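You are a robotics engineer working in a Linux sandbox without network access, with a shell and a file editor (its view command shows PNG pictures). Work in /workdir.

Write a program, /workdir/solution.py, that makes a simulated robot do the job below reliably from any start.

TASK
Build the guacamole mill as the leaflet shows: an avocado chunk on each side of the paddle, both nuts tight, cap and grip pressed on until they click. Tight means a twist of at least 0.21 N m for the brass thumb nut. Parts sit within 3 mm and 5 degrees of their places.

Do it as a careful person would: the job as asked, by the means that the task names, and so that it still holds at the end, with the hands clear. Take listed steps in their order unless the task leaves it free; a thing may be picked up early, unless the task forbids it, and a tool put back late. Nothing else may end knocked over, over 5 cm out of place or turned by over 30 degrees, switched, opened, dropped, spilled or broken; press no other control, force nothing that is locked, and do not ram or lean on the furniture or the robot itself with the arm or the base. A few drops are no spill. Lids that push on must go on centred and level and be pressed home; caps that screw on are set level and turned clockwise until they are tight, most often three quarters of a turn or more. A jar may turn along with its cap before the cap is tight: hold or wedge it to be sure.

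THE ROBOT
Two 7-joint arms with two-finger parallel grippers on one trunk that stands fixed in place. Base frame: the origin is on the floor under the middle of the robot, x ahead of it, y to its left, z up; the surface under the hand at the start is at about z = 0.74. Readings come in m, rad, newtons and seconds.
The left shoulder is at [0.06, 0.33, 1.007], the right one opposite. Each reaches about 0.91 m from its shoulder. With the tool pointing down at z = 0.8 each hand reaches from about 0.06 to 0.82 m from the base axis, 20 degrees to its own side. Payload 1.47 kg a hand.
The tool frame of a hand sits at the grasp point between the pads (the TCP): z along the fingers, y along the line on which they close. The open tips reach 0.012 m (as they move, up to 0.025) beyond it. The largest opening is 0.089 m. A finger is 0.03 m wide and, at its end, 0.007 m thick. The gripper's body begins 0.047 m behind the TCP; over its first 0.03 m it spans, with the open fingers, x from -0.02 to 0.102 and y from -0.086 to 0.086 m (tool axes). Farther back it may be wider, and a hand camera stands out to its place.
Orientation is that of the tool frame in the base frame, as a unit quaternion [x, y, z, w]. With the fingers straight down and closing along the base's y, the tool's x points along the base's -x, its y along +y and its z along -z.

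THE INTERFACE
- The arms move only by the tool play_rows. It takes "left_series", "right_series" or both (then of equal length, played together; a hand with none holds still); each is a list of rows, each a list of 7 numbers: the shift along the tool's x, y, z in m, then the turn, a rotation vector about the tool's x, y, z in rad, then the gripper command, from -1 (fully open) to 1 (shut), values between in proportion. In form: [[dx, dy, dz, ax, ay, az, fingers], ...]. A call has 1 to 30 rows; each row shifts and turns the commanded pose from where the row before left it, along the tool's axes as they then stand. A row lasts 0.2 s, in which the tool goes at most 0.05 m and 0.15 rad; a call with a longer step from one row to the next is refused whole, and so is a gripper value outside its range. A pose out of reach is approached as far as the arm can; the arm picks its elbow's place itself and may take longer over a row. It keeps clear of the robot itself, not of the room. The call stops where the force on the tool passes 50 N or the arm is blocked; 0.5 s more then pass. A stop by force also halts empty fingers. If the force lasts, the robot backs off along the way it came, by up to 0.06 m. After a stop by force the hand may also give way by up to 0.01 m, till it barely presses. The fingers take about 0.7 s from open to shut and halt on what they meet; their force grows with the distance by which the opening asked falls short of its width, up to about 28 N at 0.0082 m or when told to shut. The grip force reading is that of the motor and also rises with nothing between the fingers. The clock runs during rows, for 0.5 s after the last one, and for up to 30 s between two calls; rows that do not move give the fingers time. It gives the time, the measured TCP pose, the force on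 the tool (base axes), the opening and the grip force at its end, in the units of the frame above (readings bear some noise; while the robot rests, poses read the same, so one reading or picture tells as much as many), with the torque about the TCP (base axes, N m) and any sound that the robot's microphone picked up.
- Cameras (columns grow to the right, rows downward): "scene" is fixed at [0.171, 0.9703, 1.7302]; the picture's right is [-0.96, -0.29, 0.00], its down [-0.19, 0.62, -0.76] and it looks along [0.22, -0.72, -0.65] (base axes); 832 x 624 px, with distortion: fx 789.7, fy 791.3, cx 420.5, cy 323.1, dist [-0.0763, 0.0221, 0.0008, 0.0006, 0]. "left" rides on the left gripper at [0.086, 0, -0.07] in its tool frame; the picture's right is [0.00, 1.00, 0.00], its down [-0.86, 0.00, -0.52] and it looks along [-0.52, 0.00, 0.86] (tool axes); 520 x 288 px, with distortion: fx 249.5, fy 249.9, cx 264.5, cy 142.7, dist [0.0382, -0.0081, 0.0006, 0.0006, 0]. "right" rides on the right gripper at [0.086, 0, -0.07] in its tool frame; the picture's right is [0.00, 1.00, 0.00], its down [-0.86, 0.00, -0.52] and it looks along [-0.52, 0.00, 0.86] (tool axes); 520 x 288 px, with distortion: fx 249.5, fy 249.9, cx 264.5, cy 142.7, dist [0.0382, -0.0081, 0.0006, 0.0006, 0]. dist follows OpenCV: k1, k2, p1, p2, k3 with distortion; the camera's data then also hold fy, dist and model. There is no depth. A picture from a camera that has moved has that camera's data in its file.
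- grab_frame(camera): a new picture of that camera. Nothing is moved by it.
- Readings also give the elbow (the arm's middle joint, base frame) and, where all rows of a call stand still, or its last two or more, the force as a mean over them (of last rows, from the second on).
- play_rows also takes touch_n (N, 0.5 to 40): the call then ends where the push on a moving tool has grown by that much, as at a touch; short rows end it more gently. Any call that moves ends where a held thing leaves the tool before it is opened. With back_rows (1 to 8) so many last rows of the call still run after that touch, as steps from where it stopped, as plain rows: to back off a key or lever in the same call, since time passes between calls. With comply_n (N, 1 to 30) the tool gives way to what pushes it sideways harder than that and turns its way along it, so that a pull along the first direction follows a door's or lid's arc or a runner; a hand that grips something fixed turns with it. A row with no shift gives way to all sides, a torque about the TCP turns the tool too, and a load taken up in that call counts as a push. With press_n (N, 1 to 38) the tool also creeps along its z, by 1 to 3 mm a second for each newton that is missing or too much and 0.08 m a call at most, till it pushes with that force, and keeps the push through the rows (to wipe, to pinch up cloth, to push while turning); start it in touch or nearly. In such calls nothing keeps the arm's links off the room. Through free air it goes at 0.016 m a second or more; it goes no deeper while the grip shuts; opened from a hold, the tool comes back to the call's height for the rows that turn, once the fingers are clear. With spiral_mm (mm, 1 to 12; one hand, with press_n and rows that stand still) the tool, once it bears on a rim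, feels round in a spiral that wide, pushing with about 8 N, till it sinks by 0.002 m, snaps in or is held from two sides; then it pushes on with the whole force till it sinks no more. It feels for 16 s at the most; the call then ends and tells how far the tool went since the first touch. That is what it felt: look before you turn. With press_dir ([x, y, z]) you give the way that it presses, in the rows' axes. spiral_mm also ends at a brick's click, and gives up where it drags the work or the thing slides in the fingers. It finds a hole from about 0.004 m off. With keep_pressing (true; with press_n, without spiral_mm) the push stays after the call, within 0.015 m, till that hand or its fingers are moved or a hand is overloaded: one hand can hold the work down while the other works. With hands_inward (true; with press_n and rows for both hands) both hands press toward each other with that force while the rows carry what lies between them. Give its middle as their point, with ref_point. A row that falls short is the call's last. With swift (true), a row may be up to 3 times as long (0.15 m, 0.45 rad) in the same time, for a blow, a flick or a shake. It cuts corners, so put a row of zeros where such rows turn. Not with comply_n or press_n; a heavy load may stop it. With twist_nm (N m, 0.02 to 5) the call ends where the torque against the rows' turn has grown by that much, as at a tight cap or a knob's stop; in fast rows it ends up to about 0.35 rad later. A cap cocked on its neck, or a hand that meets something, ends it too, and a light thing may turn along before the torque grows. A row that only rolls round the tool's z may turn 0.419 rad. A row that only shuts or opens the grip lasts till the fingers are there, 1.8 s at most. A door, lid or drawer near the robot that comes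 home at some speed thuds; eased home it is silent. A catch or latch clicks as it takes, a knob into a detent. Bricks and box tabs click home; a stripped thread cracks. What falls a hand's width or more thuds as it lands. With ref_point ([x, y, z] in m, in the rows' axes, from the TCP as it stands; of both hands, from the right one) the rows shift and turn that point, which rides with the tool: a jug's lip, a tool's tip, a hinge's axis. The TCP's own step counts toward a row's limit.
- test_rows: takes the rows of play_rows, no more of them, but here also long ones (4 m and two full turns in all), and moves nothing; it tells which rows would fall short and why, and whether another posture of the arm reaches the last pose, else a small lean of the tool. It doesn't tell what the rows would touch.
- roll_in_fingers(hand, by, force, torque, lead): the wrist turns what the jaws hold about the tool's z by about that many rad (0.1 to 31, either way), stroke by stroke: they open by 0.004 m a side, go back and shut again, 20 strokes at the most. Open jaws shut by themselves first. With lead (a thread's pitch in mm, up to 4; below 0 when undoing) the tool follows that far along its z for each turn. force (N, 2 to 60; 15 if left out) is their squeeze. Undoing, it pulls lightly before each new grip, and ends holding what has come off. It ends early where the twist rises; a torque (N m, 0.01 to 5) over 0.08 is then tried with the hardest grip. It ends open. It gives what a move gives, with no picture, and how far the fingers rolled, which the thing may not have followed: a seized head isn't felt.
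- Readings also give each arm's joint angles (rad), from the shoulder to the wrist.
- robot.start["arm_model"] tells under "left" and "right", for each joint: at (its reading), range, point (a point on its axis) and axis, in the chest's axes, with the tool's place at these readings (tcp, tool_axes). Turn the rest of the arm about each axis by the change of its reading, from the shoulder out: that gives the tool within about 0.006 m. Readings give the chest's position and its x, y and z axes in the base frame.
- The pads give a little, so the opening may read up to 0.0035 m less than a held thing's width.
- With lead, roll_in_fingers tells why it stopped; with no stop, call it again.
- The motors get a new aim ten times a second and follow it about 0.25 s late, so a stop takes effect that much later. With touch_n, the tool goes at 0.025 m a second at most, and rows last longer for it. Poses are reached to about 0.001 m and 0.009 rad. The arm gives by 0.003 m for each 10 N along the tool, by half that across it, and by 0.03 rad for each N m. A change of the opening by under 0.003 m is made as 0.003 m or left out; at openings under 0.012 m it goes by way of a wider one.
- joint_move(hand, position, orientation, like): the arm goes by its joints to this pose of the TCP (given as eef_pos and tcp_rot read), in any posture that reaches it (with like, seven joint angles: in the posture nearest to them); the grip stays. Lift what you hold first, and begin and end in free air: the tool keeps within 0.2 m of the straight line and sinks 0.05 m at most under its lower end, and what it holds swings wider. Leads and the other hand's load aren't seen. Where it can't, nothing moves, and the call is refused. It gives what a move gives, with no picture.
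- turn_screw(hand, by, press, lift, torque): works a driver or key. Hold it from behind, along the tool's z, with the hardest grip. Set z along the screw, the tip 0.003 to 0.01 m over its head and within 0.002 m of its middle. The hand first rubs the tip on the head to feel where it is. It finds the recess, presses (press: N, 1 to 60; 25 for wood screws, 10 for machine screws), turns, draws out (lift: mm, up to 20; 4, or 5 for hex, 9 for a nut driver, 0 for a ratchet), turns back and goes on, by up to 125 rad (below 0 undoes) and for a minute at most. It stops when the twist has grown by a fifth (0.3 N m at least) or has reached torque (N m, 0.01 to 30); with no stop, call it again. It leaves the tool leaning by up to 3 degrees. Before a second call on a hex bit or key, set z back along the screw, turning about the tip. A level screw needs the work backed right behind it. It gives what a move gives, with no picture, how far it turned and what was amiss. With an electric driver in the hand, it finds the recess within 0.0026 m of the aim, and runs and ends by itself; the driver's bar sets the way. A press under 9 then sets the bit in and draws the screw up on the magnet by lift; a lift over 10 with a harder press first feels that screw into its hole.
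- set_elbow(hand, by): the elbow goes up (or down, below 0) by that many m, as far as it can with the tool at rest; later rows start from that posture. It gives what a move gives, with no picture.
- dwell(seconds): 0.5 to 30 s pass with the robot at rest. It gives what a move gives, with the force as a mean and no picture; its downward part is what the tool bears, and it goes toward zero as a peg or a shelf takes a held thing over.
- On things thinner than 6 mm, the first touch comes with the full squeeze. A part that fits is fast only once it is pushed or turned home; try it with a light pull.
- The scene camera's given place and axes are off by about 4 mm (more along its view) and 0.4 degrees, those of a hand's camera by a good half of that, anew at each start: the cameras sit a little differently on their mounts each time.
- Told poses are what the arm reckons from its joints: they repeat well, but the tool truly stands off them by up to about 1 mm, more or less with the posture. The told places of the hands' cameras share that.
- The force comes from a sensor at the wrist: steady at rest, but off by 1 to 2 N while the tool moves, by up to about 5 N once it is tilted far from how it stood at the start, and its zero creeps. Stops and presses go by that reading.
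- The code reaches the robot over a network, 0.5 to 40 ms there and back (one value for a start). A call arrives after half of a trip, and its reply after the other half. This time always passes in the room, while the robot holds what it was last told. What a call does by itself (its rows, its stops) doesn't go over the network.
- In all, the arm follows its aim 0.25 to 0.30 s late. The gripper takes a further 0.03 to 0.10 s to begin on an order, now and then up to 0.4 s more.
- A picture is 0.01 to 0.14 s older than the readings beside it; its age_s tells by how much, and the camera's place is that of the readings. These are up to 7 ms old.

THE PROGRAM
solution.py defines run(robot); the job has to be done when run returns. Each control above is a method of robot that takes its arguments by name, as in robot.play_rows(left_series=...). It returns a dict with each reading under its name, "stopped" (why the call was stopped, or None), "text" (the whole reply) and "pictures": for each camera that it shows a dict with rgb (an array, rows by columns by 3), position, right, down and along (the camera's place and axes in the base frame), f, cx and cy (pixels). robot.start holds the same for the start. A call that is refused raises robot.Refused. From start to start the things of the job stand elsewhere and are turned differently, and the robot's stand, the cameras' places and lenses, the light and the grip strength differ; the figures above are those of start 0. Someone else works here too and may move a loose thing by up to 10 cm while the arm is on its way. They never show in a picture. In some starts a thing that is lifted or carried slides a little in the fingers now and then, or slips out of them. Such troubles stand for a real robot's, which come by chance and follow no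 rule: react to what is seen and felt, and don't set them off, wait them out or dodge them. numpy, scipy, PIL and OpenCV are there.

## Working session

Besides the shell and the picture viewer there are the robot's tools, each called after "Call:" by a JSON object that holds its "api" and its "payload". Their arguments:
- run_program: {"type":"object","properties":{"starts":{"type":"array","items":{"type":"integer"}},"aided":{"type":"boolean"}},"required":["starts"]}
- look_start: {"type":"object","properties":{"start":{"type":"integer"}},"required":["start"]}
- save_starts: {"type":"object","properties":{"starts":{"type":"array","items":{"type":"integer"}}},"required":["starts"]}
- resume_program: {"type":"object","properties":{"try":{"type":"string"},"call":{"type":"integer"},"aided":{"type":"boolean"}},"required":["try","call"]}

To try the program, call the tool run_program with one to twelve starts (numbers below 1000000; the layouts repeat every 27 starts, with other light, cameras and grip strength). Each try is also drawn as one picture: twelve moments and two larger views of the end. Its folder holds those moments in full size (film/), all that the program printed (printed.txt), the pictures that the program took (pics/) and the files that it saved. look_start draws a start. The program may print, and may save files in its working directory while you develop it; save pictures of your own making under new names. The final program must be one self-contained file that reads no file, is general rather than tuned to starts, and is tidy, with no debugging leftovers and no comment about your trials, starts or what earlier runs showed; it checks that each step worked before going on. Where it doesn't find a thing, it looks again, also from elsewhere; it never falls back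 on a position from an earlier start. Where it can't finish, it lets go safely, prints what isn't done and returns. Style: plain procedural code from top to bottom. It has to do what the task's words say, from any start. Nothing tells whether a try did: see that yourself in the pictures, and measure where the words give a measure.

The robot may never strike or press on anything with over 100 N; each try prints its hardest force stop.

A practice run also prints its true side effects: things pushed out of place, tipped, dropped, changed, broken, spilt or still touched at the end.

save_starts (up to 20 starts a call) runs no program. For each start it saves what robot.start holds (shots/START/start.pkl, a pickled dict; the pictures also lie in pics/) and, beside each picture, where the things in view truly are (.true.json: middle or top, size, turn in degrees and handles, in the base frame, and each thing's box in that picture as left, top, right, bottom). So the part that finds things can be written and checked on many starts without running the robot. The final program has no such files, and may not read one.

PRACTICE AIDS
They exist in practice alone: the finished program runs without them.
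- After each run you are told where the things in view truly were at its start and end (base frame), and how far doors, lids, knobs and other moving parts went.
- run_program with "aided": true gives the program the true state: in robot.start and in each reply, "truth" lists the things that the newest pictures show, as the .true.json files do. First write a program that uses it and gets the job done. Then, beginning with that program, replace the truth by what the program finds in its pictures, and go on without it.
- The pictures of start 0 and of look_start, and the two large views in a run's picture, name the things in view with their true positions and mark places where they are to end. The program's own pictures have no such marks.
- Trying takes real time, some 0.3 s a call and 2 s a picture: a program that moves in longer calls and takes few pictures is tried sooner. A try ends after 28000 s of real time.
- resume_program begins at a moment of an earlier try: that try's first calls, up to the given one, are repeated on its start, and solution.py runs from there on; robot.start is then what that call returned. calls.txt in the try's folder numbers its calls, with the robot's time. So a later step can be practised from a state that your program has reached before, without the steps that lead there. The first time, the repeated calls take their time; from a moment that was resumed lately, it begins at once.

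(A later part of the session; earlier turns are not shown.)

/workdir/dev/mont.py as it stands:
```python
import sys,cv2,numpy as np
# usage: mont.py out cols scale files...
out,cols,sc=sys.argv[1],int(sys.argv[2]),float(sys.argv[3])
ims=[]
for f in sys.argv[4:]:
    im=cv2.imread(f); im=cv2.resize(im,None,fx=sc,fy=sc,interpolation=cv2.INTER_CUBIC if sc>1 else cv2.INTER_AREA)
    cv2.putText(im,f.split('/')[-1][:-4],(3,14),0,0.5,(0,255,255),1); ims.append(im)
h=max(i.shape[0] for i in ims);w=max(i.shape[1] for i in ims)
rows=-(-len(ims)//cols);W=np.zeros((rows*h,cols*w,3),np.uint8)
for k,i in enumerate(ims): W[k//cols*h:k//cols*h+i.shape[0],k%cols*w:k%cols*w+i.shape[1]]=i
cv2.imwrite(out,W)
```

```bash
cd /workdir; python3 dev/mont.py m.png 3 1.2 runs/008_start{0,1,5,7,11}/s?.png
```

```text
(no output)
```

View /workdir/m.png

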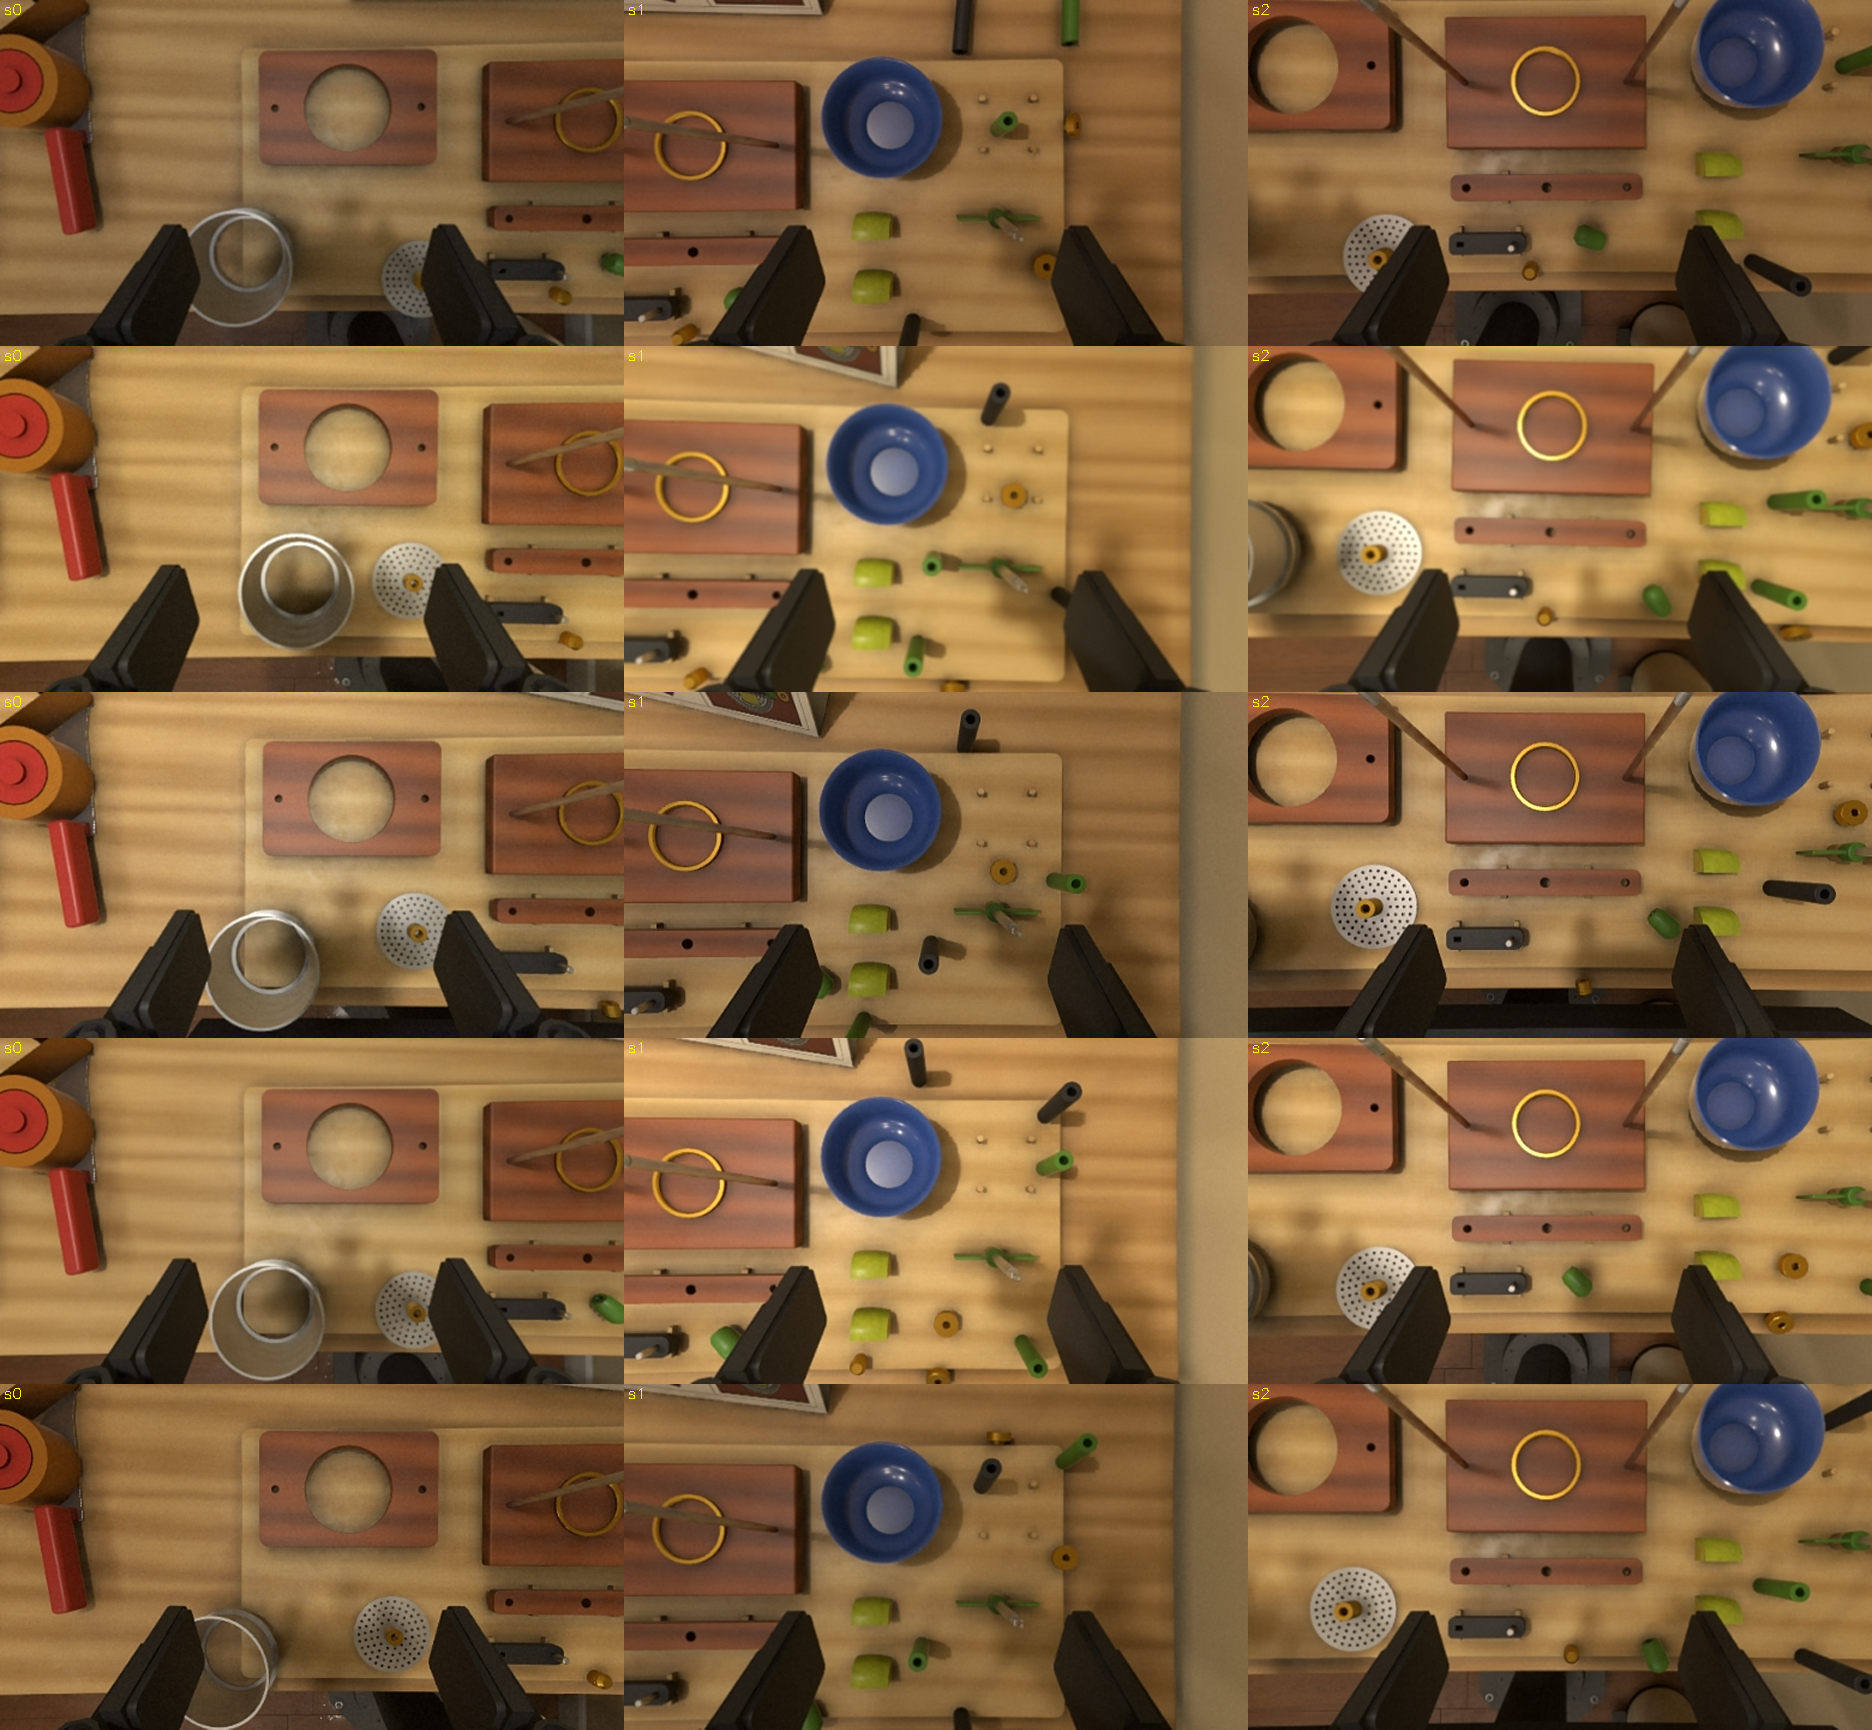

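```bash
cd /workdir; cat > dev/fingers.py <<'E'
import sys,pickle,numpy as np,cv2
from scipy.spatial.transform import Rotation as Rot
np.set_printoptions(precision=4,suppress=True,linewidth=160)
CAMP=np.array([0.086,0,-0.07])
pics=[];al=[]
for s in range(40):
    st=pickle.load(open(f'shots/{s}/start.pkl','rb'))
    for h in ['left','right']:
        p=st['pictures'][h];R=Rot.from_quat(st[h+'_tcp_rot']).as_matrix()
        al.append(np.r_[R.T@(p['position']-st[h+'_eef_pos']),R.T@p['along'],p['f'],p['cx'],st[h+'_width']])
        K=np.array([[p['f'],0,p['cx']],[0,p['fy'],p['cy']],[0,0,1]])
        mx,my=cv2.initUndistortRectifyMap(K,p['dist'],None,K,(520,288),cv2.CV_32FC1)
        im=cv2.remap(p['rgb'].astype(np.float32),mx,my,cv2.INTER_CUBIC,borderMode=cv2.BORDER_REPLICATE)
        pics.append(cv2.GaussianBlur(im,(0,0),0.7).mean(2))
al=np.array(al);print(al.mean(0),al.std(0))
a=np.arctan2(-al[:,3].mean(),al[:,5].mean());print('pitch',a,np.degrees(a))
A=np.array([[0,1,0],[-np.cos(a),0,-np.sin(a)],[-np.sin(a),0,np.cos(a)]])
def cam(X,d): return (X-CAMP-d[:3])@(A@Rot.from_rotvec(d[3:6]).as_matrix().T).T
def proj(X,d):
    c=cam(X,d);return c[:,:2]/c[:,2:]*[K[0,0],K[1,1]]+K[:2,2]
def back(uv,ax,val):
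    r=np.r_[(np.array(uv)-K[:2,2])/[K[0,0],K[1,1]],1]@A; return CAMP+r*(val-CAMP[ax])/r[ax]
w=0.0444
segs=np.array([[back((146,192),0,.015),back((136,192),0,.015)],
 [back((154.5,199),1,-w),back((164.5,234),1,-w)],
 [back((164,243),1,-w),back((150,281),1,-w)],
 [back((111,221),0,.015),back((131,195),0,.015)],
 [back((72,279),0,.015),back((104,231),0,.015)]])
segs[0]=segs[0][::-1]
NS=[4,10,10,8,12]
def samples(segs):
    X=[];T=[];idx=[];ts=[]
    for sg in (1,-1):
        for i,(a_,b_) in enumerate(segs*[1,sg,1]):
            t=np.linspace(0,1,NS[i]);X+=list(a_+t[:,None]*(b_-a_));T+=[(b_-a_)*sg]*NS[i];idx+=[i]*NS[i];ts+=list(t)
    return np.array(X),np.array(T),np.array(idx),np.array(ts)
def measure(im,X,T,d,reach):
    uv=proj(X,d);tg=proj(X+T*0.01,d)-uv;n=np.c_[tg[:,1],-tg[:,0]];n/=np.linalg.norm(n,axis=1)[:,None]
    t=np.arange(-reach,reach+.01,.5);P=(uv[:,None]+t[None,:,None]*n[:,None]).astype(np.float32)
    pr=cv2.remap(im,P[...,0],P[...,1],cv2.INTER_CUBIC,borderMode=cv2.BORDER_REPLICATE)
    g=pr[:,3:]-pr[:,:-3];tt=t[:-3]+.75
    k=np.clip(np.argmax(g/(pr[:,:-3]+10),1),3,g.shape[1]-4);r=np.arange(len(k))
    k=k+np.argmax(g[r[:,None],k[:,None]+np.arange(-2,3)],1)-2
    y0,y1,y2=g[r,k-1],g[r,k],g[r,k+1];off=tt[k]+.5*np.clip((y0-y2)/(2*(y0-2*y1+y2)-1e-6),-1,1)
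    return uv,n,off,y1>8
D=np.zeros((80,7))
sig=np.r_[[.0016]*3,[.003]*3,.3]
for it in range(5):
    X,T,idx,ts=samples(segs);RES=[];OK=[]
    for j,im in enumerate(pics):
        d=D[j]
        for reach in ([14,8,4,4] if it==0 else [5,4]):
            uv,n,off,ok=measure(im,X,T,d,reach)
            J=np.array([((proj(X,d+e*1e-5)-uv)*n).sum(1)/1e-5 for e in np.eye(7)]).T;J[:,6]=1
            off=off-d[6];x=np.zeros(7)
            for sc in (4,2,1,.5,.3,.3):
                W=ok/(1+((off-J@x)/sc)**2)/.3**2
                x=np.linalg.solve(J.T@(J*W[:,None])+np.diag(sig**-2),J.T@(W*off)-d/sig**2)
            d=d+x
        D[j]=d;RES.append(off-J@x);OK.append(ok)
    RES=np.array(RES);OK=np.array(OK);m=np.nanmedian(np.where(OK,RES,np.nan),0)
    print(it,'mean',D.mean(0)*1000,'std',D.std(0)*1000,'res',np.median(np.abs(RES[OK])))
    # move the model so that the mean mount error is zero
    uv=proj(X,np.zeros(7));tg=proj(X+T*0.01,np.zeros(7))-uv;n=np.c_[tg[:,1],-tg[:,0]];n/=np.linalg.norm(n,axis=1)[:,None]
    m=m+((proj(X,D.mean(0))-uv)*n).sum(1)+D[:,6].mean()
    for i in range(5):
        c=np.polyfit(ts[idx==i],m[idx==i],1);k=np.where(idx==i)[0][0]
        for e in (0,1):
            segs[i,e]=back(proj(segs[i,e][None],np.zeros(7))[0]+n[k]*np.polyval(c,e),*((1,-w) if i in(1,2) else (0,.015)))
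    D-=D.mean(0)
print(np.round(segs,5).tolist()); print(m)
print('left',D[0::2].mean(0)*1000,'right',D[1::2].mean(0)*1000)
print(D[:10]*1000)
E
python3 dev/fingers.py
```

```text
[  0.0857   0.      -0.07    -0.5172  -0.       0.8559 249.5    264.5      0.0888] [0.0004 0.0003 0.0002 0.0009 0.001  0.0006 0.     0.     0.0001]
pitch 0.5435481929813877 31.14301741979591
0 mean [  3.569    0.1102  -6.5754  -0.7547   1.1748  -0.0207 660.5011] std [  1.4838   1.1984   2.1175   2.3022   1.2001   1.6549 105.4311] res 0.2280116590792484
1 mean [  -0.0849    0.0488   -0.3775   -1.0451    3.0327   -0.3641 -189.1799] std [  1.4466   0.9705   2.1691   3.2419   1.2639   2.6274 127.2067] res 0.1447183336156815
2 mean [ 0.1516  0.0706  0.1606 -1.0293 -2.4938 -0.207  -9.0862] std [  1.4166   1.0031   2.1787   3.046    1.6093   2.5154 113.5619] res 0.16861765641431414
3 mean [  0.1835   0.0757   0.1811  -0.9833  -2.8323  -0.193  -21.0948] std [  1.4268   1.0355   2.1731   2.9371   1.5307   2.3803 112.9853] res 0.18487470207156304
4 mean [  0.1879   0.0743   0.1833  -0.9833  -2.8683  -0.2    -18.9646] std [  1.4263   1.0316   2.1706   2.944    1.5398   2.4184 112.8604] res 0.1857985847021936
[[[0.015, -0.0547, 0.01119], [0.015, -0.05042, 0.01113]], [[0.00944, -0.0444, 0.01121], [-0.01303, -0.0444, 0.01093]], [[-0.0139, -0.0444, 0.00437], [-0.01402, -0.0444, -0.01312]], [[0.015, -0.05309, -0.00892], [0.015, -0.05207, 0.00446]], [[0.015, -0.0536, -0.02957], [0.015, -0.05311, -0.01315]]]
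[ 1.9962 -2.3455  0.1756  0.6022 -0.5145 -0.4769 -0.444  -0.4044 -0.3648 -0.3497 -0.3203 -0.2858 -0.2997 -0.7287 -0.3365 -0.402  -0.3406 -0.3497 -0.3978
 -0.3939 -0.3643 -0.3983 -0.3368 -0.3075  0.6625  0.9812  0.0406 -0.4285 -0.1044  0.2058  0.5253  0.8482  2.3692  0.0798 -0.272  -0.1114 -0.0276  0.0699
  0.1831  0.2977  0.373   0.5054  0.5773  0.6493  1.0547 -2.7458  0.2848  0.6449  0.3448  0.38    0.4045  0.4176  0.478   0.4723  0.5113  0.5204  0.5692
  0.0725  0.3842  0.3862  0.3851  0.3728  0.3784  0.3603  0.3332  0.327   0.3316  0.4102 -0.0295  0.2888 -0.711  -1.0951 -0.7403 -0.4369 -0.1459  0.2147
  0.7665 -0.8267 -0.9389 -0.8099 -0.7404 -0.6413 -0.5074 -0.3962 -0.3016 -0.2337 -0.1231 -0.0184]
left [ -0.1238   0.165   -0.3274  -0.874   -0.3222  -0.7246 -12.7759] right [ 0.1238 -0.165   0.3274  0.874   0.3222  0.7246 12.7759]
[[   0.9994    2.0044   -1.4809   -4.5155    0.6648   -3.8939  -47.8634]
 [  -0.4221    1.1808    0.9833    0.3552   -0.221    -1.1223  -17.593 ]
 [  -1.8522    1.6357   -0.8388   -6.4503   -2.7015   -1.188  -130.3968]
 [  -1.5123   -2.1419    1.3059    8.5675   -0.7841    1.4729 -306.7016]
 [   3.4062   -0.1895   -2.8658    0.5054    2.6909   -2.9087  -69.5804]
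 [   0.0406    1.5347    1.2202   -0.9955    0.6411   -0.8184 -131.2324]
 [  -1.086     0.9111   -4.1013   -1.3995   -3.498    -2.6913 -107.3905]
 [  -2.2149    0.7273    4.7916    3.674     0.852    -4.4417 -155.3454]
 [   0.2411    0.1989   -1.2291    0.3261    1.0892   -1.703  -195.756 ]
 [   2.6951   -0.0839   -2.9899   -1.7662    1.0805    3.4212   -5.4088]]
```

```bash
cd /workdir; python3 - <<'E'
s=open('dev/fingers.py').read()
s=s.replace("m=m+((proj(X,D.mean(0))-uv)*n).sum(1)+D[:,6].mean()","Dm=D.mean(0)*[1,0,1,0,1,0,1];m=m+((proj(X,Dm)-uv)*n).sum(1)+Dm[6]")
s=s.replace("D-=D.mean(0)","D-=Dm")
s=s.replace("segs[0]=segs[0][::-1]\n","segs=np.array([[[0.015, -0.0515, 0.0112], [0.015, -0.0475, 0.0112]], [[0.009, -0.0444, 0.01121], [-0.011, -0.0444, 0.01093]], [[-0.0139, -0.0444, 0.007], [-0.01402, -0.0444, -0.012]], [[0.015, -0.0525, -0.001], [0.015, -0.05207, 0.008]], [[0.015, -0.0536, -0.022], [0.015, -0.05311, -0.008]]])\n")
s=s.replace("([14,8,4,4] if it==0 else [5,4])","([14,8,4,4] if it==0 else [4,3.5])").replace("for it in range(5)","for it in range(4)")
s+='''
ims=[]
for j in [0,7,13]:
    im=cv2.cvtColor(cv2.resize((255*(pics[j][170:].clip(0,255)/255)**.6).astype(np.uint8),None,fx=3.5,fy=3.5,interpolation=cv2.INTER_CUBIC),cv2.COLOR_GRAY2BGR)
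    for u in proj(X,D[j]): cv2.circle(im,(int((u[0]+.5)*3.5),int((u[1]-170+.5)*3.5)),2,(0,0,255),-1)
    ims.append(im)
cv2.imwrite('m.png',np.vstack(ims))
'''
open('dev/fingers.py','w').write(s)
E
python3 dev/fingers.py
```

```text
[  0.0857   0.      -0.07    -0.5172  -0.       0.8559 249.5    264.5      0.0888] [0.0004 0.0003 0.0002 0.0009 0.001  0.0006 0.     0.     0.0001]
pitch 0.5435481929813877 31.14301741979591
0 mean [  0.308    0.0807   0.1913  -0.8331  -4.6716  -0.2472 -80.2296] std [ 1.4166  1.0729  2.2062  2.8082  1.8363  2.3357 98.9622] res 0.1830513559615964
1 mean [  0.0314   0.0434   0.0174  -1.0254  -0.3801  -0.4523 -14.353 ] std [  1.3452   0.9406   2.2535   3.4204   2.8327   2.855  101.1106] res 0.1043163131263461
2 mean [ 0.0112  0.0453  0.0181 -1.0228 -0.2034 -0.4354 -0.7378] std [  1.3436   0.9346   2.2528   3.4265   2.8422   2.9175 100.9692] res 0.10508818061662215
3 mean [ 0.0012  0.0441  0.0028 -1.0115 -0.0413 -0.4519 -2.4173] std [  1.3451   0.9375   2.2535   3.4316   2.8177   2.8878 101.4997] res 0.10476604867923042
[[[0.015, -0.05163, 0.01152], [0.015, -0.04764, 0.01156]], [[0.00904, -0.0444, 0.01115], [-0.01116, -0.0444, 0.01109]], [[-0.01388, -0.0444, 0.00699], [-0.01399, -0.0444, -0.01201]], [[0.015, -0.0523, -0.00113], [0.015, -0.05229, 0.00816]], [[0.015, -0.05328, -0.02217], [0.015, -0.05323, -0.00793]]]
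[-0.0262  0.0516  0.0341 -0.0085  0.0152 -0.0105 -0.0149 -0.0399 -0.0203 -0.0144  0.0018 -0.018   0.0118 -0.001  -0.0303  0.0179 -0.0588  0.0164  0.003
 -0.0195 -0.0002 -0.0197 -0.0255  0.034  -0.0097  0.0074 -0.036  -0.025  -0.025   0.0115 -0.0245  0.018  -0.0091 -0.0307 -0.0383  0.0108 -0.0169  0.0111
  0.0026 -0.005   0.0181 -0.0258 -0.004   0.0005 -0.0347  0.0286 -0.0103 -0.0457  0.0073  0.0262  0.0173 -0.0008  0.0165 -0.0009  0.031   0.005   0.0102
  0.0171  0.0015 -0.0002  0.0142  0.017   0.0465  0.0275  0.0191 -0.0016 -0.0279 -0.0093  0.0263  0.0015 -0.0072 -0.0363  0.0389 -0.0177 -0.0152 -0.0058
  0.009   0.0321  0.02    0.0171 -0.0082  0.0055 -0.002   0.0075  0.0258 -0.0152 -0.0123  0.0295]
left [ -0.1306   0.1381  -0.3317  -2.1821  -0.2888  -1.5153 -15.4091] right [ 0.1306 -0.0499  0.3317  0.159   0.2888  0.6116 15.4091]
[[   0.9684    1.9245   -1.4574   -6.1689    1.1851   -4.7949  -25.7568]
 [  -0.3421    1.2818    1.0609   -0.409    -0.9902   -1.3199    5.3606]
 [  -1.78      1.5829   -0.657    -8.0355   -4.6578   -2.0549  -96.0769]
 [  -1.4637   -1.9152    1.4478    9.135    -2.2157    1.6086 -255.4345]
 [   3.1656   -0.0644   -3.1794   -0.4132    6.5336   -2.6454 -136.318 ]
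 [   0.1346    1.2501    1.2477   -3.9092   -0.3803   -3.0128 -146.8012]
 [  -1.1013    1.15     -3.9562   -1.1425   -4.03     -2.2546  -32.0459]
 [  -2.0453    0.7859    4.9743    2.6544   -1.532    -4.8563 -109.6498]
 [   0.2879   -0.0684   -1.1834   -2.1123    0.3284   -3.9516 -181.475 ]
 [   2.4923    0.1126   -3.2752   -1.6742    4.9799    3.6534    3.1397]]
```

View /workdir/m.png

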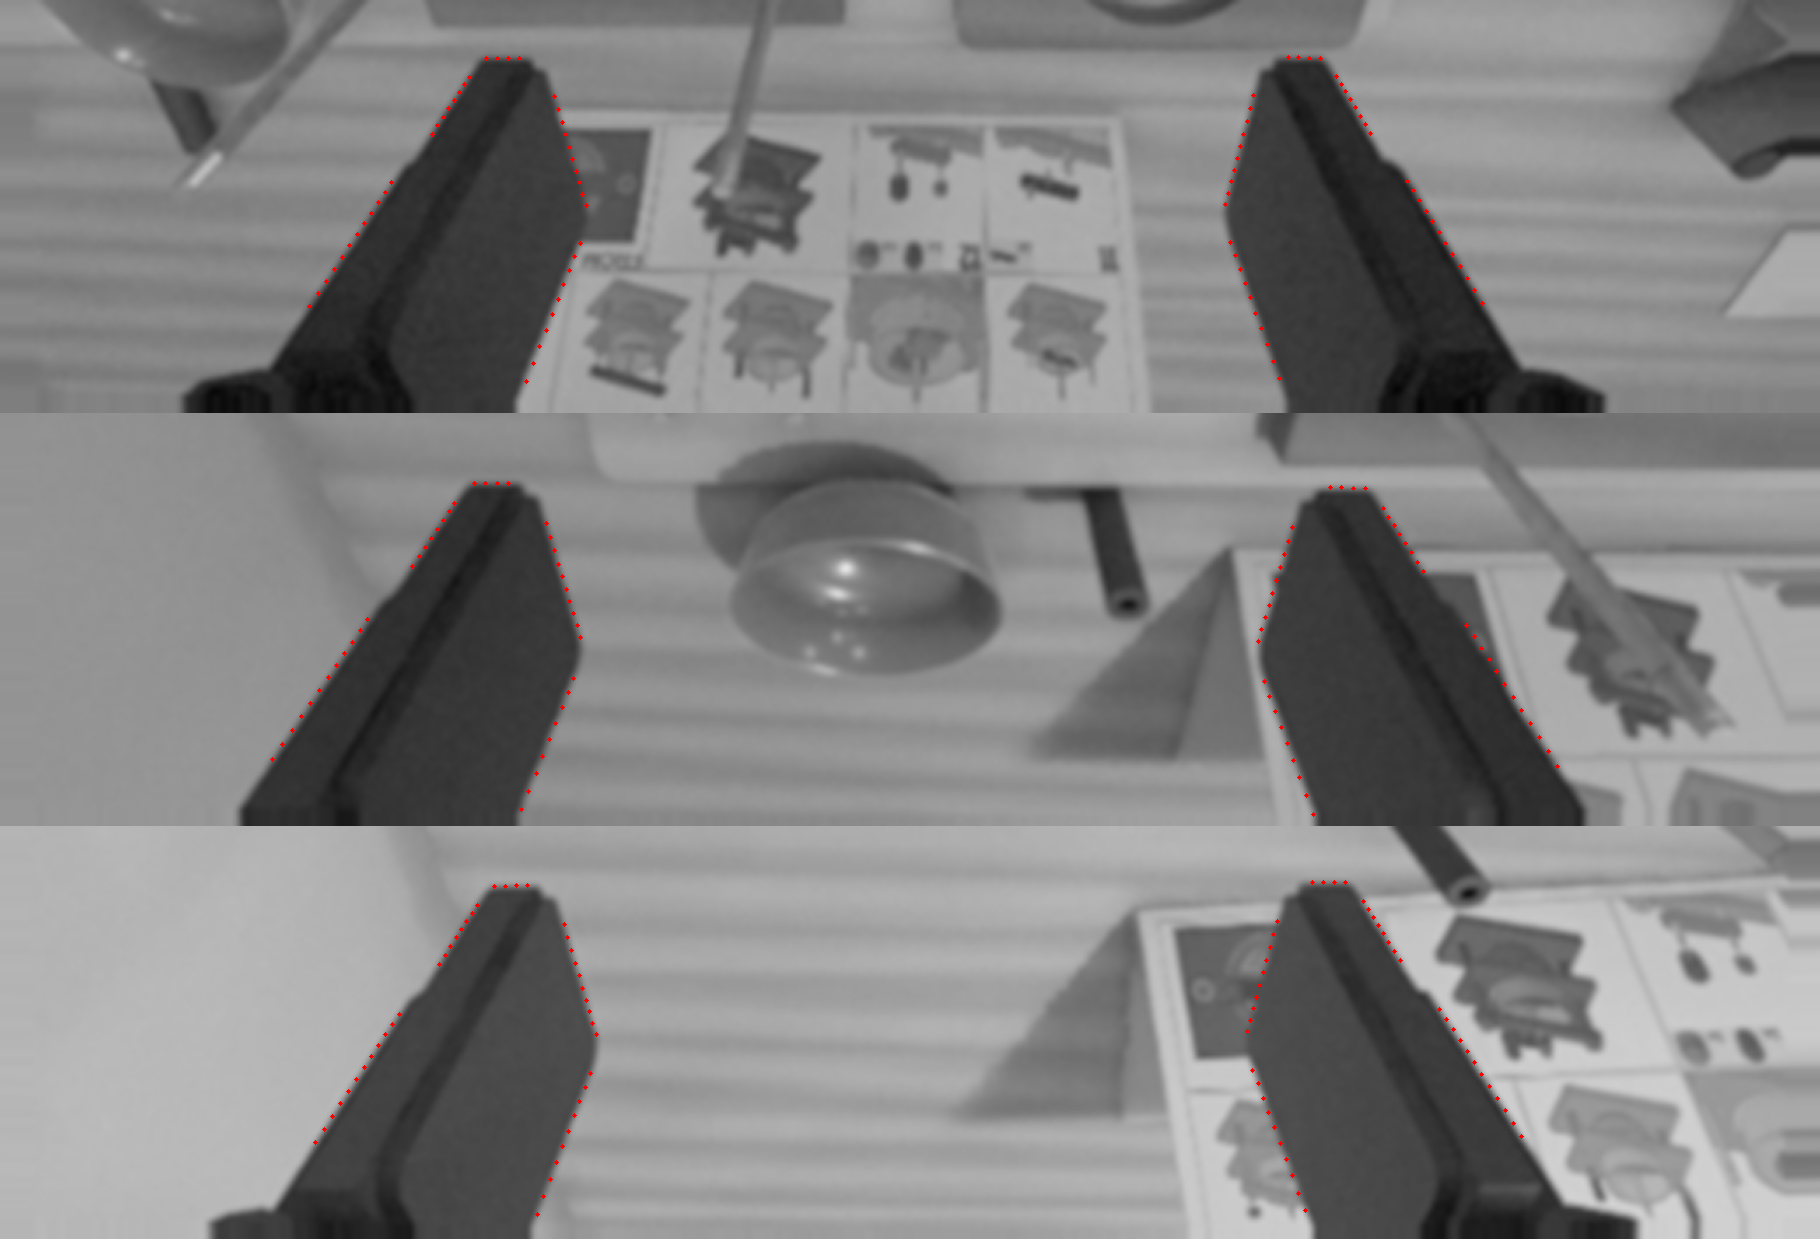

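```bash
cd /workdir; cat > dev/10_head.py <<'E'
"""Builds the guacamole mill in the leaflet's order, by sight and by touch."""

import cv2
import numpy as np
from scipy.spatial.transform import Rotation

MM = 0.001
X, Y, Z = np.eye(3)
STATE = {}


# ---------------------------------------------------------------- geometry

def unit(v):
    return np.asarray(v, float) / max(np.linalg.norm(v), 1e-12)


def turn(vector):
    """Rotation matrix of a rotation vector."""
    return cv2.Rodrigues(np.array(vector, float))[0]


def turn_of(matrix):
    """Rotation vector of a rotation matrix."""
    return Rotation.from_matrix(matrix[:3, :3]).as_rotvec()


def frame(place=(0, 0, 0), axes=None):
    pose = np.eye(4)
    pose[:3, 3] = place
    if axes is not None:
        pose[:3, :3] = axes
    return pose


def inverse(pose):
    return frame(-pose[:3, :3].T @ pose[:3, 3], pose[:3, :3].T)


def apply(pose, points):
    return np.asarray(points, float) @ pose[:3, :3].T + pose[:3, 3]


def shifted(pose, by):
    return frame(pose[:3, 3] + by, pose[:3, :3])


def swing(start, end):
    """The smallest rotation that takes one direction to another."""
    start, end = unit(start), unit(end)
    axis = np.cross(start, end)
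    if np.linalg.norm(axis) < 1e-9:
        axis = np.cross(start, X if abs(start[0]) < 0.9 else Y)
    return turn(unit(axis) * np.arccos(np.clip(start @ end, -1, 1)))


def lean_of(pose):
    """Angle between a thing's own z and the vertical, in degrees."""
    return np.degrees(np.arccos(np.clip(pose[2, 2], -1, 1)))


def heading_of(pose):
    level = swing(pose[:3, 2], Z) @ pose[:3, :3]
    return np.arctan2(level[1, 0], level[0, 0])


def wrap(angle, period=2 * np.pi):
    return (angle + period / 2) % period - period / 2


def circle(radius, z, x=0.0, y=0.0, count=36):
    angle = np.arange(count) * 2 * np.pi / count
    return np.c_[x + radius * np.cos(angle), y + radius * np.sin(angle), np.full(count, float(z))]


def lathe(profile, x=0.0, y=0.0, count=36):
    """Points of a turned shape, from (radius, height) pairs."""
    return np.vstack([circle(radius, z, x, y, count) for radius, z in profile])


def slab(width, length, heights, corner=0.0):
    """Points of a plate with rounded corners, its length along y."""
    ring = circle(corner, 0, count=16) @ turn(Z * np.pi / 16).T
    signs = np.sign(circle(1, 0, count=16) @ turn(Z * np.pi / 16).T)
    ring = ring + signs * [width / 2 - corner, length / 2 - corner, 0]
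    return np.vstack([ring + Z * z for z in heights])

E
cat > dev/20_camera.py <<'E'

# ---------------------------------------------------------------- the hand cameras

CAMERA_DIP = 0.5435
CAMERA_MOUNT = frame([0.086, 0, -0.07], turn(-Y * CAMERA_DIP) @ turn(Z * np.pi / 2))
FULL_OPENING = 0.089
# Straight stretches of the outline of one fully open finger, in the tool's axes.
FINGER_EDGES = MM * np.array([
    [[15.0, -51.6, 11.54], [15.0, -47.6, 11.54]], [[9.0, -44.4, 11.15], [-11.0, -44.4, 11.09]],
    [[-13.88, -44.4, 7.0], [-13.99, -44.4, -12.0]], [[15.0, -52.3, -1.0], [15.0, -52.3, 8.0]],
    [[15.0, -53.28, -22.0], [15.0, -53.23, -8.0]]])


def tip_reach(opening):
    """How far the finger tips reach beyond the TCP at an opening."""
    return np.sqrt(0.055 ** 2 - (opening / 2 - 0.009) ** 2) - 0.0305


def make_view(picture, opening, mount):
    """A picture freed of its distortion, with the poses of its tool and its camera."""
    lens = np.array([[picture['f'], 0, picture['cx']], [0, picture['fy'], picture['cy']], [0, 0, 1]])
    maps = cv2.initUndistortRectifyMap(lens, np.array(picture['dist'], float), None, lens,
                                       picture['rgb'].shape[1::-1], cv2.CV_32FC1)
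    image = cv2.remap(picture['rgb'].astype(np.float32), *maps, cv2.INTER_CUBIC, borderMode=cv2.BORDER_REPLICATE)
    axes = Rotation.from_matrix(np.array([picture['right'], picture['down'], picture['along']]).T).as_matrix()
    tool = frame(picture['position'], axes) @ inverse(CAMERA_MOUNT)
    return {'image': cv2.GaussianBlur(np.maximum(image, 0), (0, 0), 0.7), 'lens': lens, 'tool': tool,
            'eye': tool @ mount, 'opening': opening, 'maps': {}}


def project(view, points):
    local = (np.asarray(points, float) - view['eye'][:3, 3]) @ view['eye'][:3, :3]
    return local[..., :2] / np.maximum(local[..., 2:], 0.01) * np.diag(view['lens'])[:2] + view['lens'][:2, 2]


def rays(view, pixels):
    flat = (np.asarray(pixels, float) - view['lens'][:2, 2]) / np.diag(view['lens'])[:2]
    return np.concatenate([flat, np.ones_like(flat[..., :1])], -1) @ view['eye'][:3, :3].T


def on_level(view, pixels, z):
    """Where the rays of pixels meet the level plane at height z."""
    way = rays(view, pixels)
    return view['eye'][:3, 3] + way * (z - view['eye'][2, 3]) / np.minimum(way[..., 2:], -1e-6)


def sample(image, pixels):
    pixels = np.asarray(pixels, np.float32)
    return cv2.remap(image, pixels[..., 0], pixels[..., 1], cv2.INTER_LINEAR, borderMode=cv2.BORDER_REPLICATE)


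def visible(view, points, margin=1.2 * MM):
    """Which points lie inside the picture and not behind a finger."""
    pixels = project(view, points)
    height, width = view['image'].shape[:2]
    seen = (pixels > 5).all(1) & (pixels < [width - 6, height - 6]).all(1)
    to_tool = inverse(view['tool'])
    eye = apply(to_tool, view['eye'][:3, 3])
    way = apply(to_tool, points) - eye + 1e-9
    for low, high in finger_boxes(view['opening']):
        a, b = (low - margin - eye) / way, (high + margin - eye) / way
        enter, leave = np.minimum(a, b).max(1), np.maximum(a, b).min(1)
        seen &= (enter > leave) | (enter > 1)
    return seen


def finger_boxes(opening):
    """Both fingers as boxes (low corner, high corner) in the tool's axes."""
    half, tip = opening / 2, tip_reach(opening)
    one = np.array([[[-0.015, half, tip - 0.011], [0.015, half + 0.0075, tip]],
                    [[-0.016, half, tip - 0.045], [0.016, half + 0.0135, tip - 0.011]],
                    [[-0.013, half - 0.001, -0.06], [0.013, half + 0.028, tip - 0.041]]])
    return np.concatenate([one, np.sort(one * [1, -1, 1], axis=1)])


def find_edges(view, pixels, normals, reach, likeness):
    """Along each outward normal: the offset of the edge at which likeness falls, and its strength."""
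    steps = np.arange(-reach - 3, reach + 3.01, 0.5)
    line = pixels[:, None] + steps[None, :, None] * normals[:, None]
    colour = sample(view['image'], line)
    slope = np.linalg.norm(colour[:, 3:] - colour[:, :-3], axis=2)
    like = sample(likeness, line)
    fall = np.maximum(like[:, :-7] - like[:, 7:], 0)
    slope, middle = slope[:, 2:-2], steps[:-7] + 1.75
    peak = np.zeros(slope.shape, bool)
    peak[:, 1:-1] = (slope[:, 1:-1] >= slope[:, :-2]) & (slope[:, 1:-1] >= slope[:, 2:])
    score = peak * fall * np.minimum(slope / 10, 1) * np.exp(-0.5 * (middle / (reach + 1)) ** 2)
    best, row = np.clip(score.argmax(1), 1, slope.shape[1] - 2), np.arange(len(pixels))
    before, at, after = slope[row, best - 1], slope[row, best], slope[row, best + 1]
    fine = np.clip((before - after) / (2 * (before - 2 * at + after) - 1e-6), -0.5, 0.5)
    return middle[best] + 0.5 * fine, score[row, best]


def calibrate(views):
    """The camera's true mount on the tool, from where the open fingers show in its pictures."""
    part = np.linspace(0, 1, 8)[:, None, None]
    ends = np.concatenate([FINGER_EDGES, FINGER_EDGES[:, ::-1] * [1, -1, 1]])
    points = (ends[:, 0] + part * (ends[:, 1] - ends[:, 0])).reshape(-1, 3)
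    along = np.tile(ends[:, 1] - ends[:, 0], (8, 1))
    spread = np.array([1.1 * MM, 1.1 * MM, 2.5 * MM, 0.0035, 0.0035, 0.0035, 0.3])

    def seen_with(error, spots):
        return project({**views[0], 'eye': CAMERA_MOUNT @ frame(error[:3], turn(error[3:6]))}, spots)

    error = np.zeros(7)
    darkness = [-np.log(view['image'].mean(2) + 10) for view in views]
    for reach in (14, 8, 4, 3):
        pixels = seen_with(error, points)
        normals = (seen_with(error, points + 0.01 * along) - pixels)[:, ::-1] * [1, -1]
        normals /= np.linalg.norm(normals, axis=1)[:, None]
        change = np.array([((seen_with(error + 1e-5 * e, points) - pixels) * normals).sum(1) / 1e-5
                           for e in np.eye(7)]).T
        change[:, 6] = 1
        found = np.hstack([find_edges(v, pixels, normals, reach, d) for v, d in zip(views, darkness)])
        change = np.tile(change, (len(views), 1))
        error += robust_step(change, found[0] - error[6], (found[1] > 0.2) / len(views), spread, error, reach)[0]
    return CAMERA_MOUNT @ frame(error[:3], turn(error[3:6]))


def robust_step(change, offsets, weights, spread, so_far, reach):
    """Least squares step that explains the edge offsets, with strays weighed down and a prior."""
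    step = np.zeros(len(spread))
    for scale in np.maximum([reach / 2, reach / 4, reach / 8, reach / 8], 0.4):
        weight = weights / (1 + ((offsets - change @ step) / scale) ** 2) ** 1.5 / 0.3 ** 2
        normal = change.T @ (change * weight[:, None]) + np.diag(spread ** -2.0)
        step = np.linalg.solve(normal, change.T @ (weight * offsets) - so_far / spread ** 2)
    return step, offsets - change @ step

E
cat > dev/tool.py <<'E'
import sys,pickle,glob,json,os
for f in sorted(glob.glob('/workdir/dev/[1-7][0-9]_*.py')): exec(compile(open(f).read(),f,'exec'))
np.set_printoptions(precision=4,suppress=True,linewidth=170)
def start_mount(s,h):
    st=pickle.load(open(f'/workdir/shots/{s}/start.pkl','rb'))
    return calibrate([make_view(st['pictures'][h],0.089,CAMERA_MOUNT)])
def oldview(run,name,s,h,w=0.089):
    return make_view(pickle.load(open(f'/workdir/runs/{run}/{name}.pkl','rb')),w,start_mount(s,h))
def rectify(v,o,a,b,ra,rb,res,grid=0.005):
    A,B=np.meshgrid(np.arange(ra[0],ra[1],res),np.arange(rb[1],rb[0],-res))
    uv=project(v,np.array(o)+A[...,None]*np.array(a)+B[...,None]*np.array(b)).astype(np.float32)
    im=cv2.remap(v['image'],uv[...,0],uv[...,1],cv2.INTER_CUBIC)
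    im=(255*(im.clip(0,255)/255)**0.8).astype(np.uint8)[:,:,::-1].copy(); ov=im.copy()
    for k in range(-60,61):
        col=(0,0,255) if k==0 else (255,0,0) if k%2==0 else (255,255,0)
        c=int(round((k*grid-ra[0])/res)); cv2.line(ov,(c,0),(c,im.shape[0]),col,1)
        c=int(round((rb[1]-k*grid)/res)); cv2.line(ov,(0,c),(im.shape[1],c),col,1)
    return cv2.addWeighted(im,0.65,ov,0.35,0)
def side(v,o,ra,rb,res,grid=0.005):
    d=unit((np.array(o)-v['eye'][:3,3])*[1,1,0]); return rectify(v,o,np.cross(d,Z),Z,ra,rb,res,grid)
def tile(ims,out='/workdir/m.png',W=1900):
    rows=[[]];x=0
    for i in ims:
        if x+i.shape[1]>W and rows[-1]: rows.append([]);x=0
        rows[-1].append(i);x+=i.shape[1]+4
    H=sum(max(i.shape[0] for i in r)+4 for r in rows);Wd=max(sum(i.shape[1]+4 for i in r) for r in rows);O=np.zeros((H,Wd,3),np.uint8);y=0
    for r in rows:
        x=0
        for i in r: O[y:y+i.shape[0],x:x+i.shape[1]]=i;x+=i.shape[1]+4
        y+=max(i.shape[0] for i in r)+4
    cv2.imwrite(out,O)
E
cat > dev/t2.py <<'E'
exec(open('/workdir/dev/tool.py').read())
print(CAMERA_MOUNT)
for s in range(3):
  for h in ['left','right']:
    m=start_mount(s,h); print((m-CAMERA_MOUNT)[:3,3]*1000, turn_of(m[:3,:3]@CAMERA_MOUNT[:3,:3].T)*1000)
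V=lambda n,h='right':oldview('006_start4',n,4,h)
ims=[rectify(V('h_bridge'),[.345,0,.775],-Y,X,(-.12,.12),(-.022,.022),.00013),
 rectify(V('g_crank'),[.28,.069,.773],-Y,X,(-.05,.05),(-.018,.018),.00013),
 rectify(V('h_bridge'),[.28,.069,.773],-Y,X,(-.05,.05),(-.018,.018),.00013),
 side(V('a_cap'),[.296,-.135,.752],(-.015,.015),(-.015,.035),.00013),
 side(V('i_rod'),[.465,-.092,.951],(-.012,.012),(-.04,.01),.00013),
 side(V('e_paddletop'),[.38,-.345,.88],(-.012,.012),(-.04,.01),.00013),
 rectify(V('j_sieve','left'),[.282,.202,.771],-Y,X,(-.02,.02),(-.02,.02),.00013),
 rectify(V('f_paddle'),[.253,-.279,.766],-Y,X,(-.02,.02),(-.02,.02),.00013),
 rectify(V('e_paddletop'),[.315,-.42,.827],-Y,X,(-.02,.02),(-.02,.02),.00013),
 rectify(V('a_cap'),[.255,-.07,.765],-Y,X,(-.03,.03),(-.03,.03),.00013),
 rectify(V('c_chunk'),[.337,-.2,.775],-Y,X,(-.03,.03),(-.06,.06),.0002),
 side(V('k_hopper','left'),[.282,.384,.752],(-.07,.07),(-.08,.08),.0003),
 side(V('e_paddletop'),[.38,-.345,.752],(-.05,.05),(-.01,.05),.0002),
]
tile(ims)
E
python3 dev/t2.py
```

```text
[[ 0.     -0.8559 -0.5171  0.086 ]
 [ 1.      0.      0.      0.    ]
 [ 0.     -0.5171  0.8559 -0.07  ]
 [ 0.      0.      0.      1.    ]]
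[ 0.9728  1.8089 -1.4996] [-6.428   1.0221 -5.8984]
[-0.3695  1.2687  1.0605] [-0.6818 -1.1628 -1.287 ]
[-1.7826  1.6402 -0.6051] [-7.7437 -4.9979 -1.9633]
[-1.4575 -2.0479  1.4765] [ 8.6582 -2.8195  0.8923]
[ 3.0353 -0.0276 -3.3928] [-0.6293  8.4139 -2.2147]
[0.1198 1.4185 1.273 ] [-3.3255 -0.2528 -1.8875]
```

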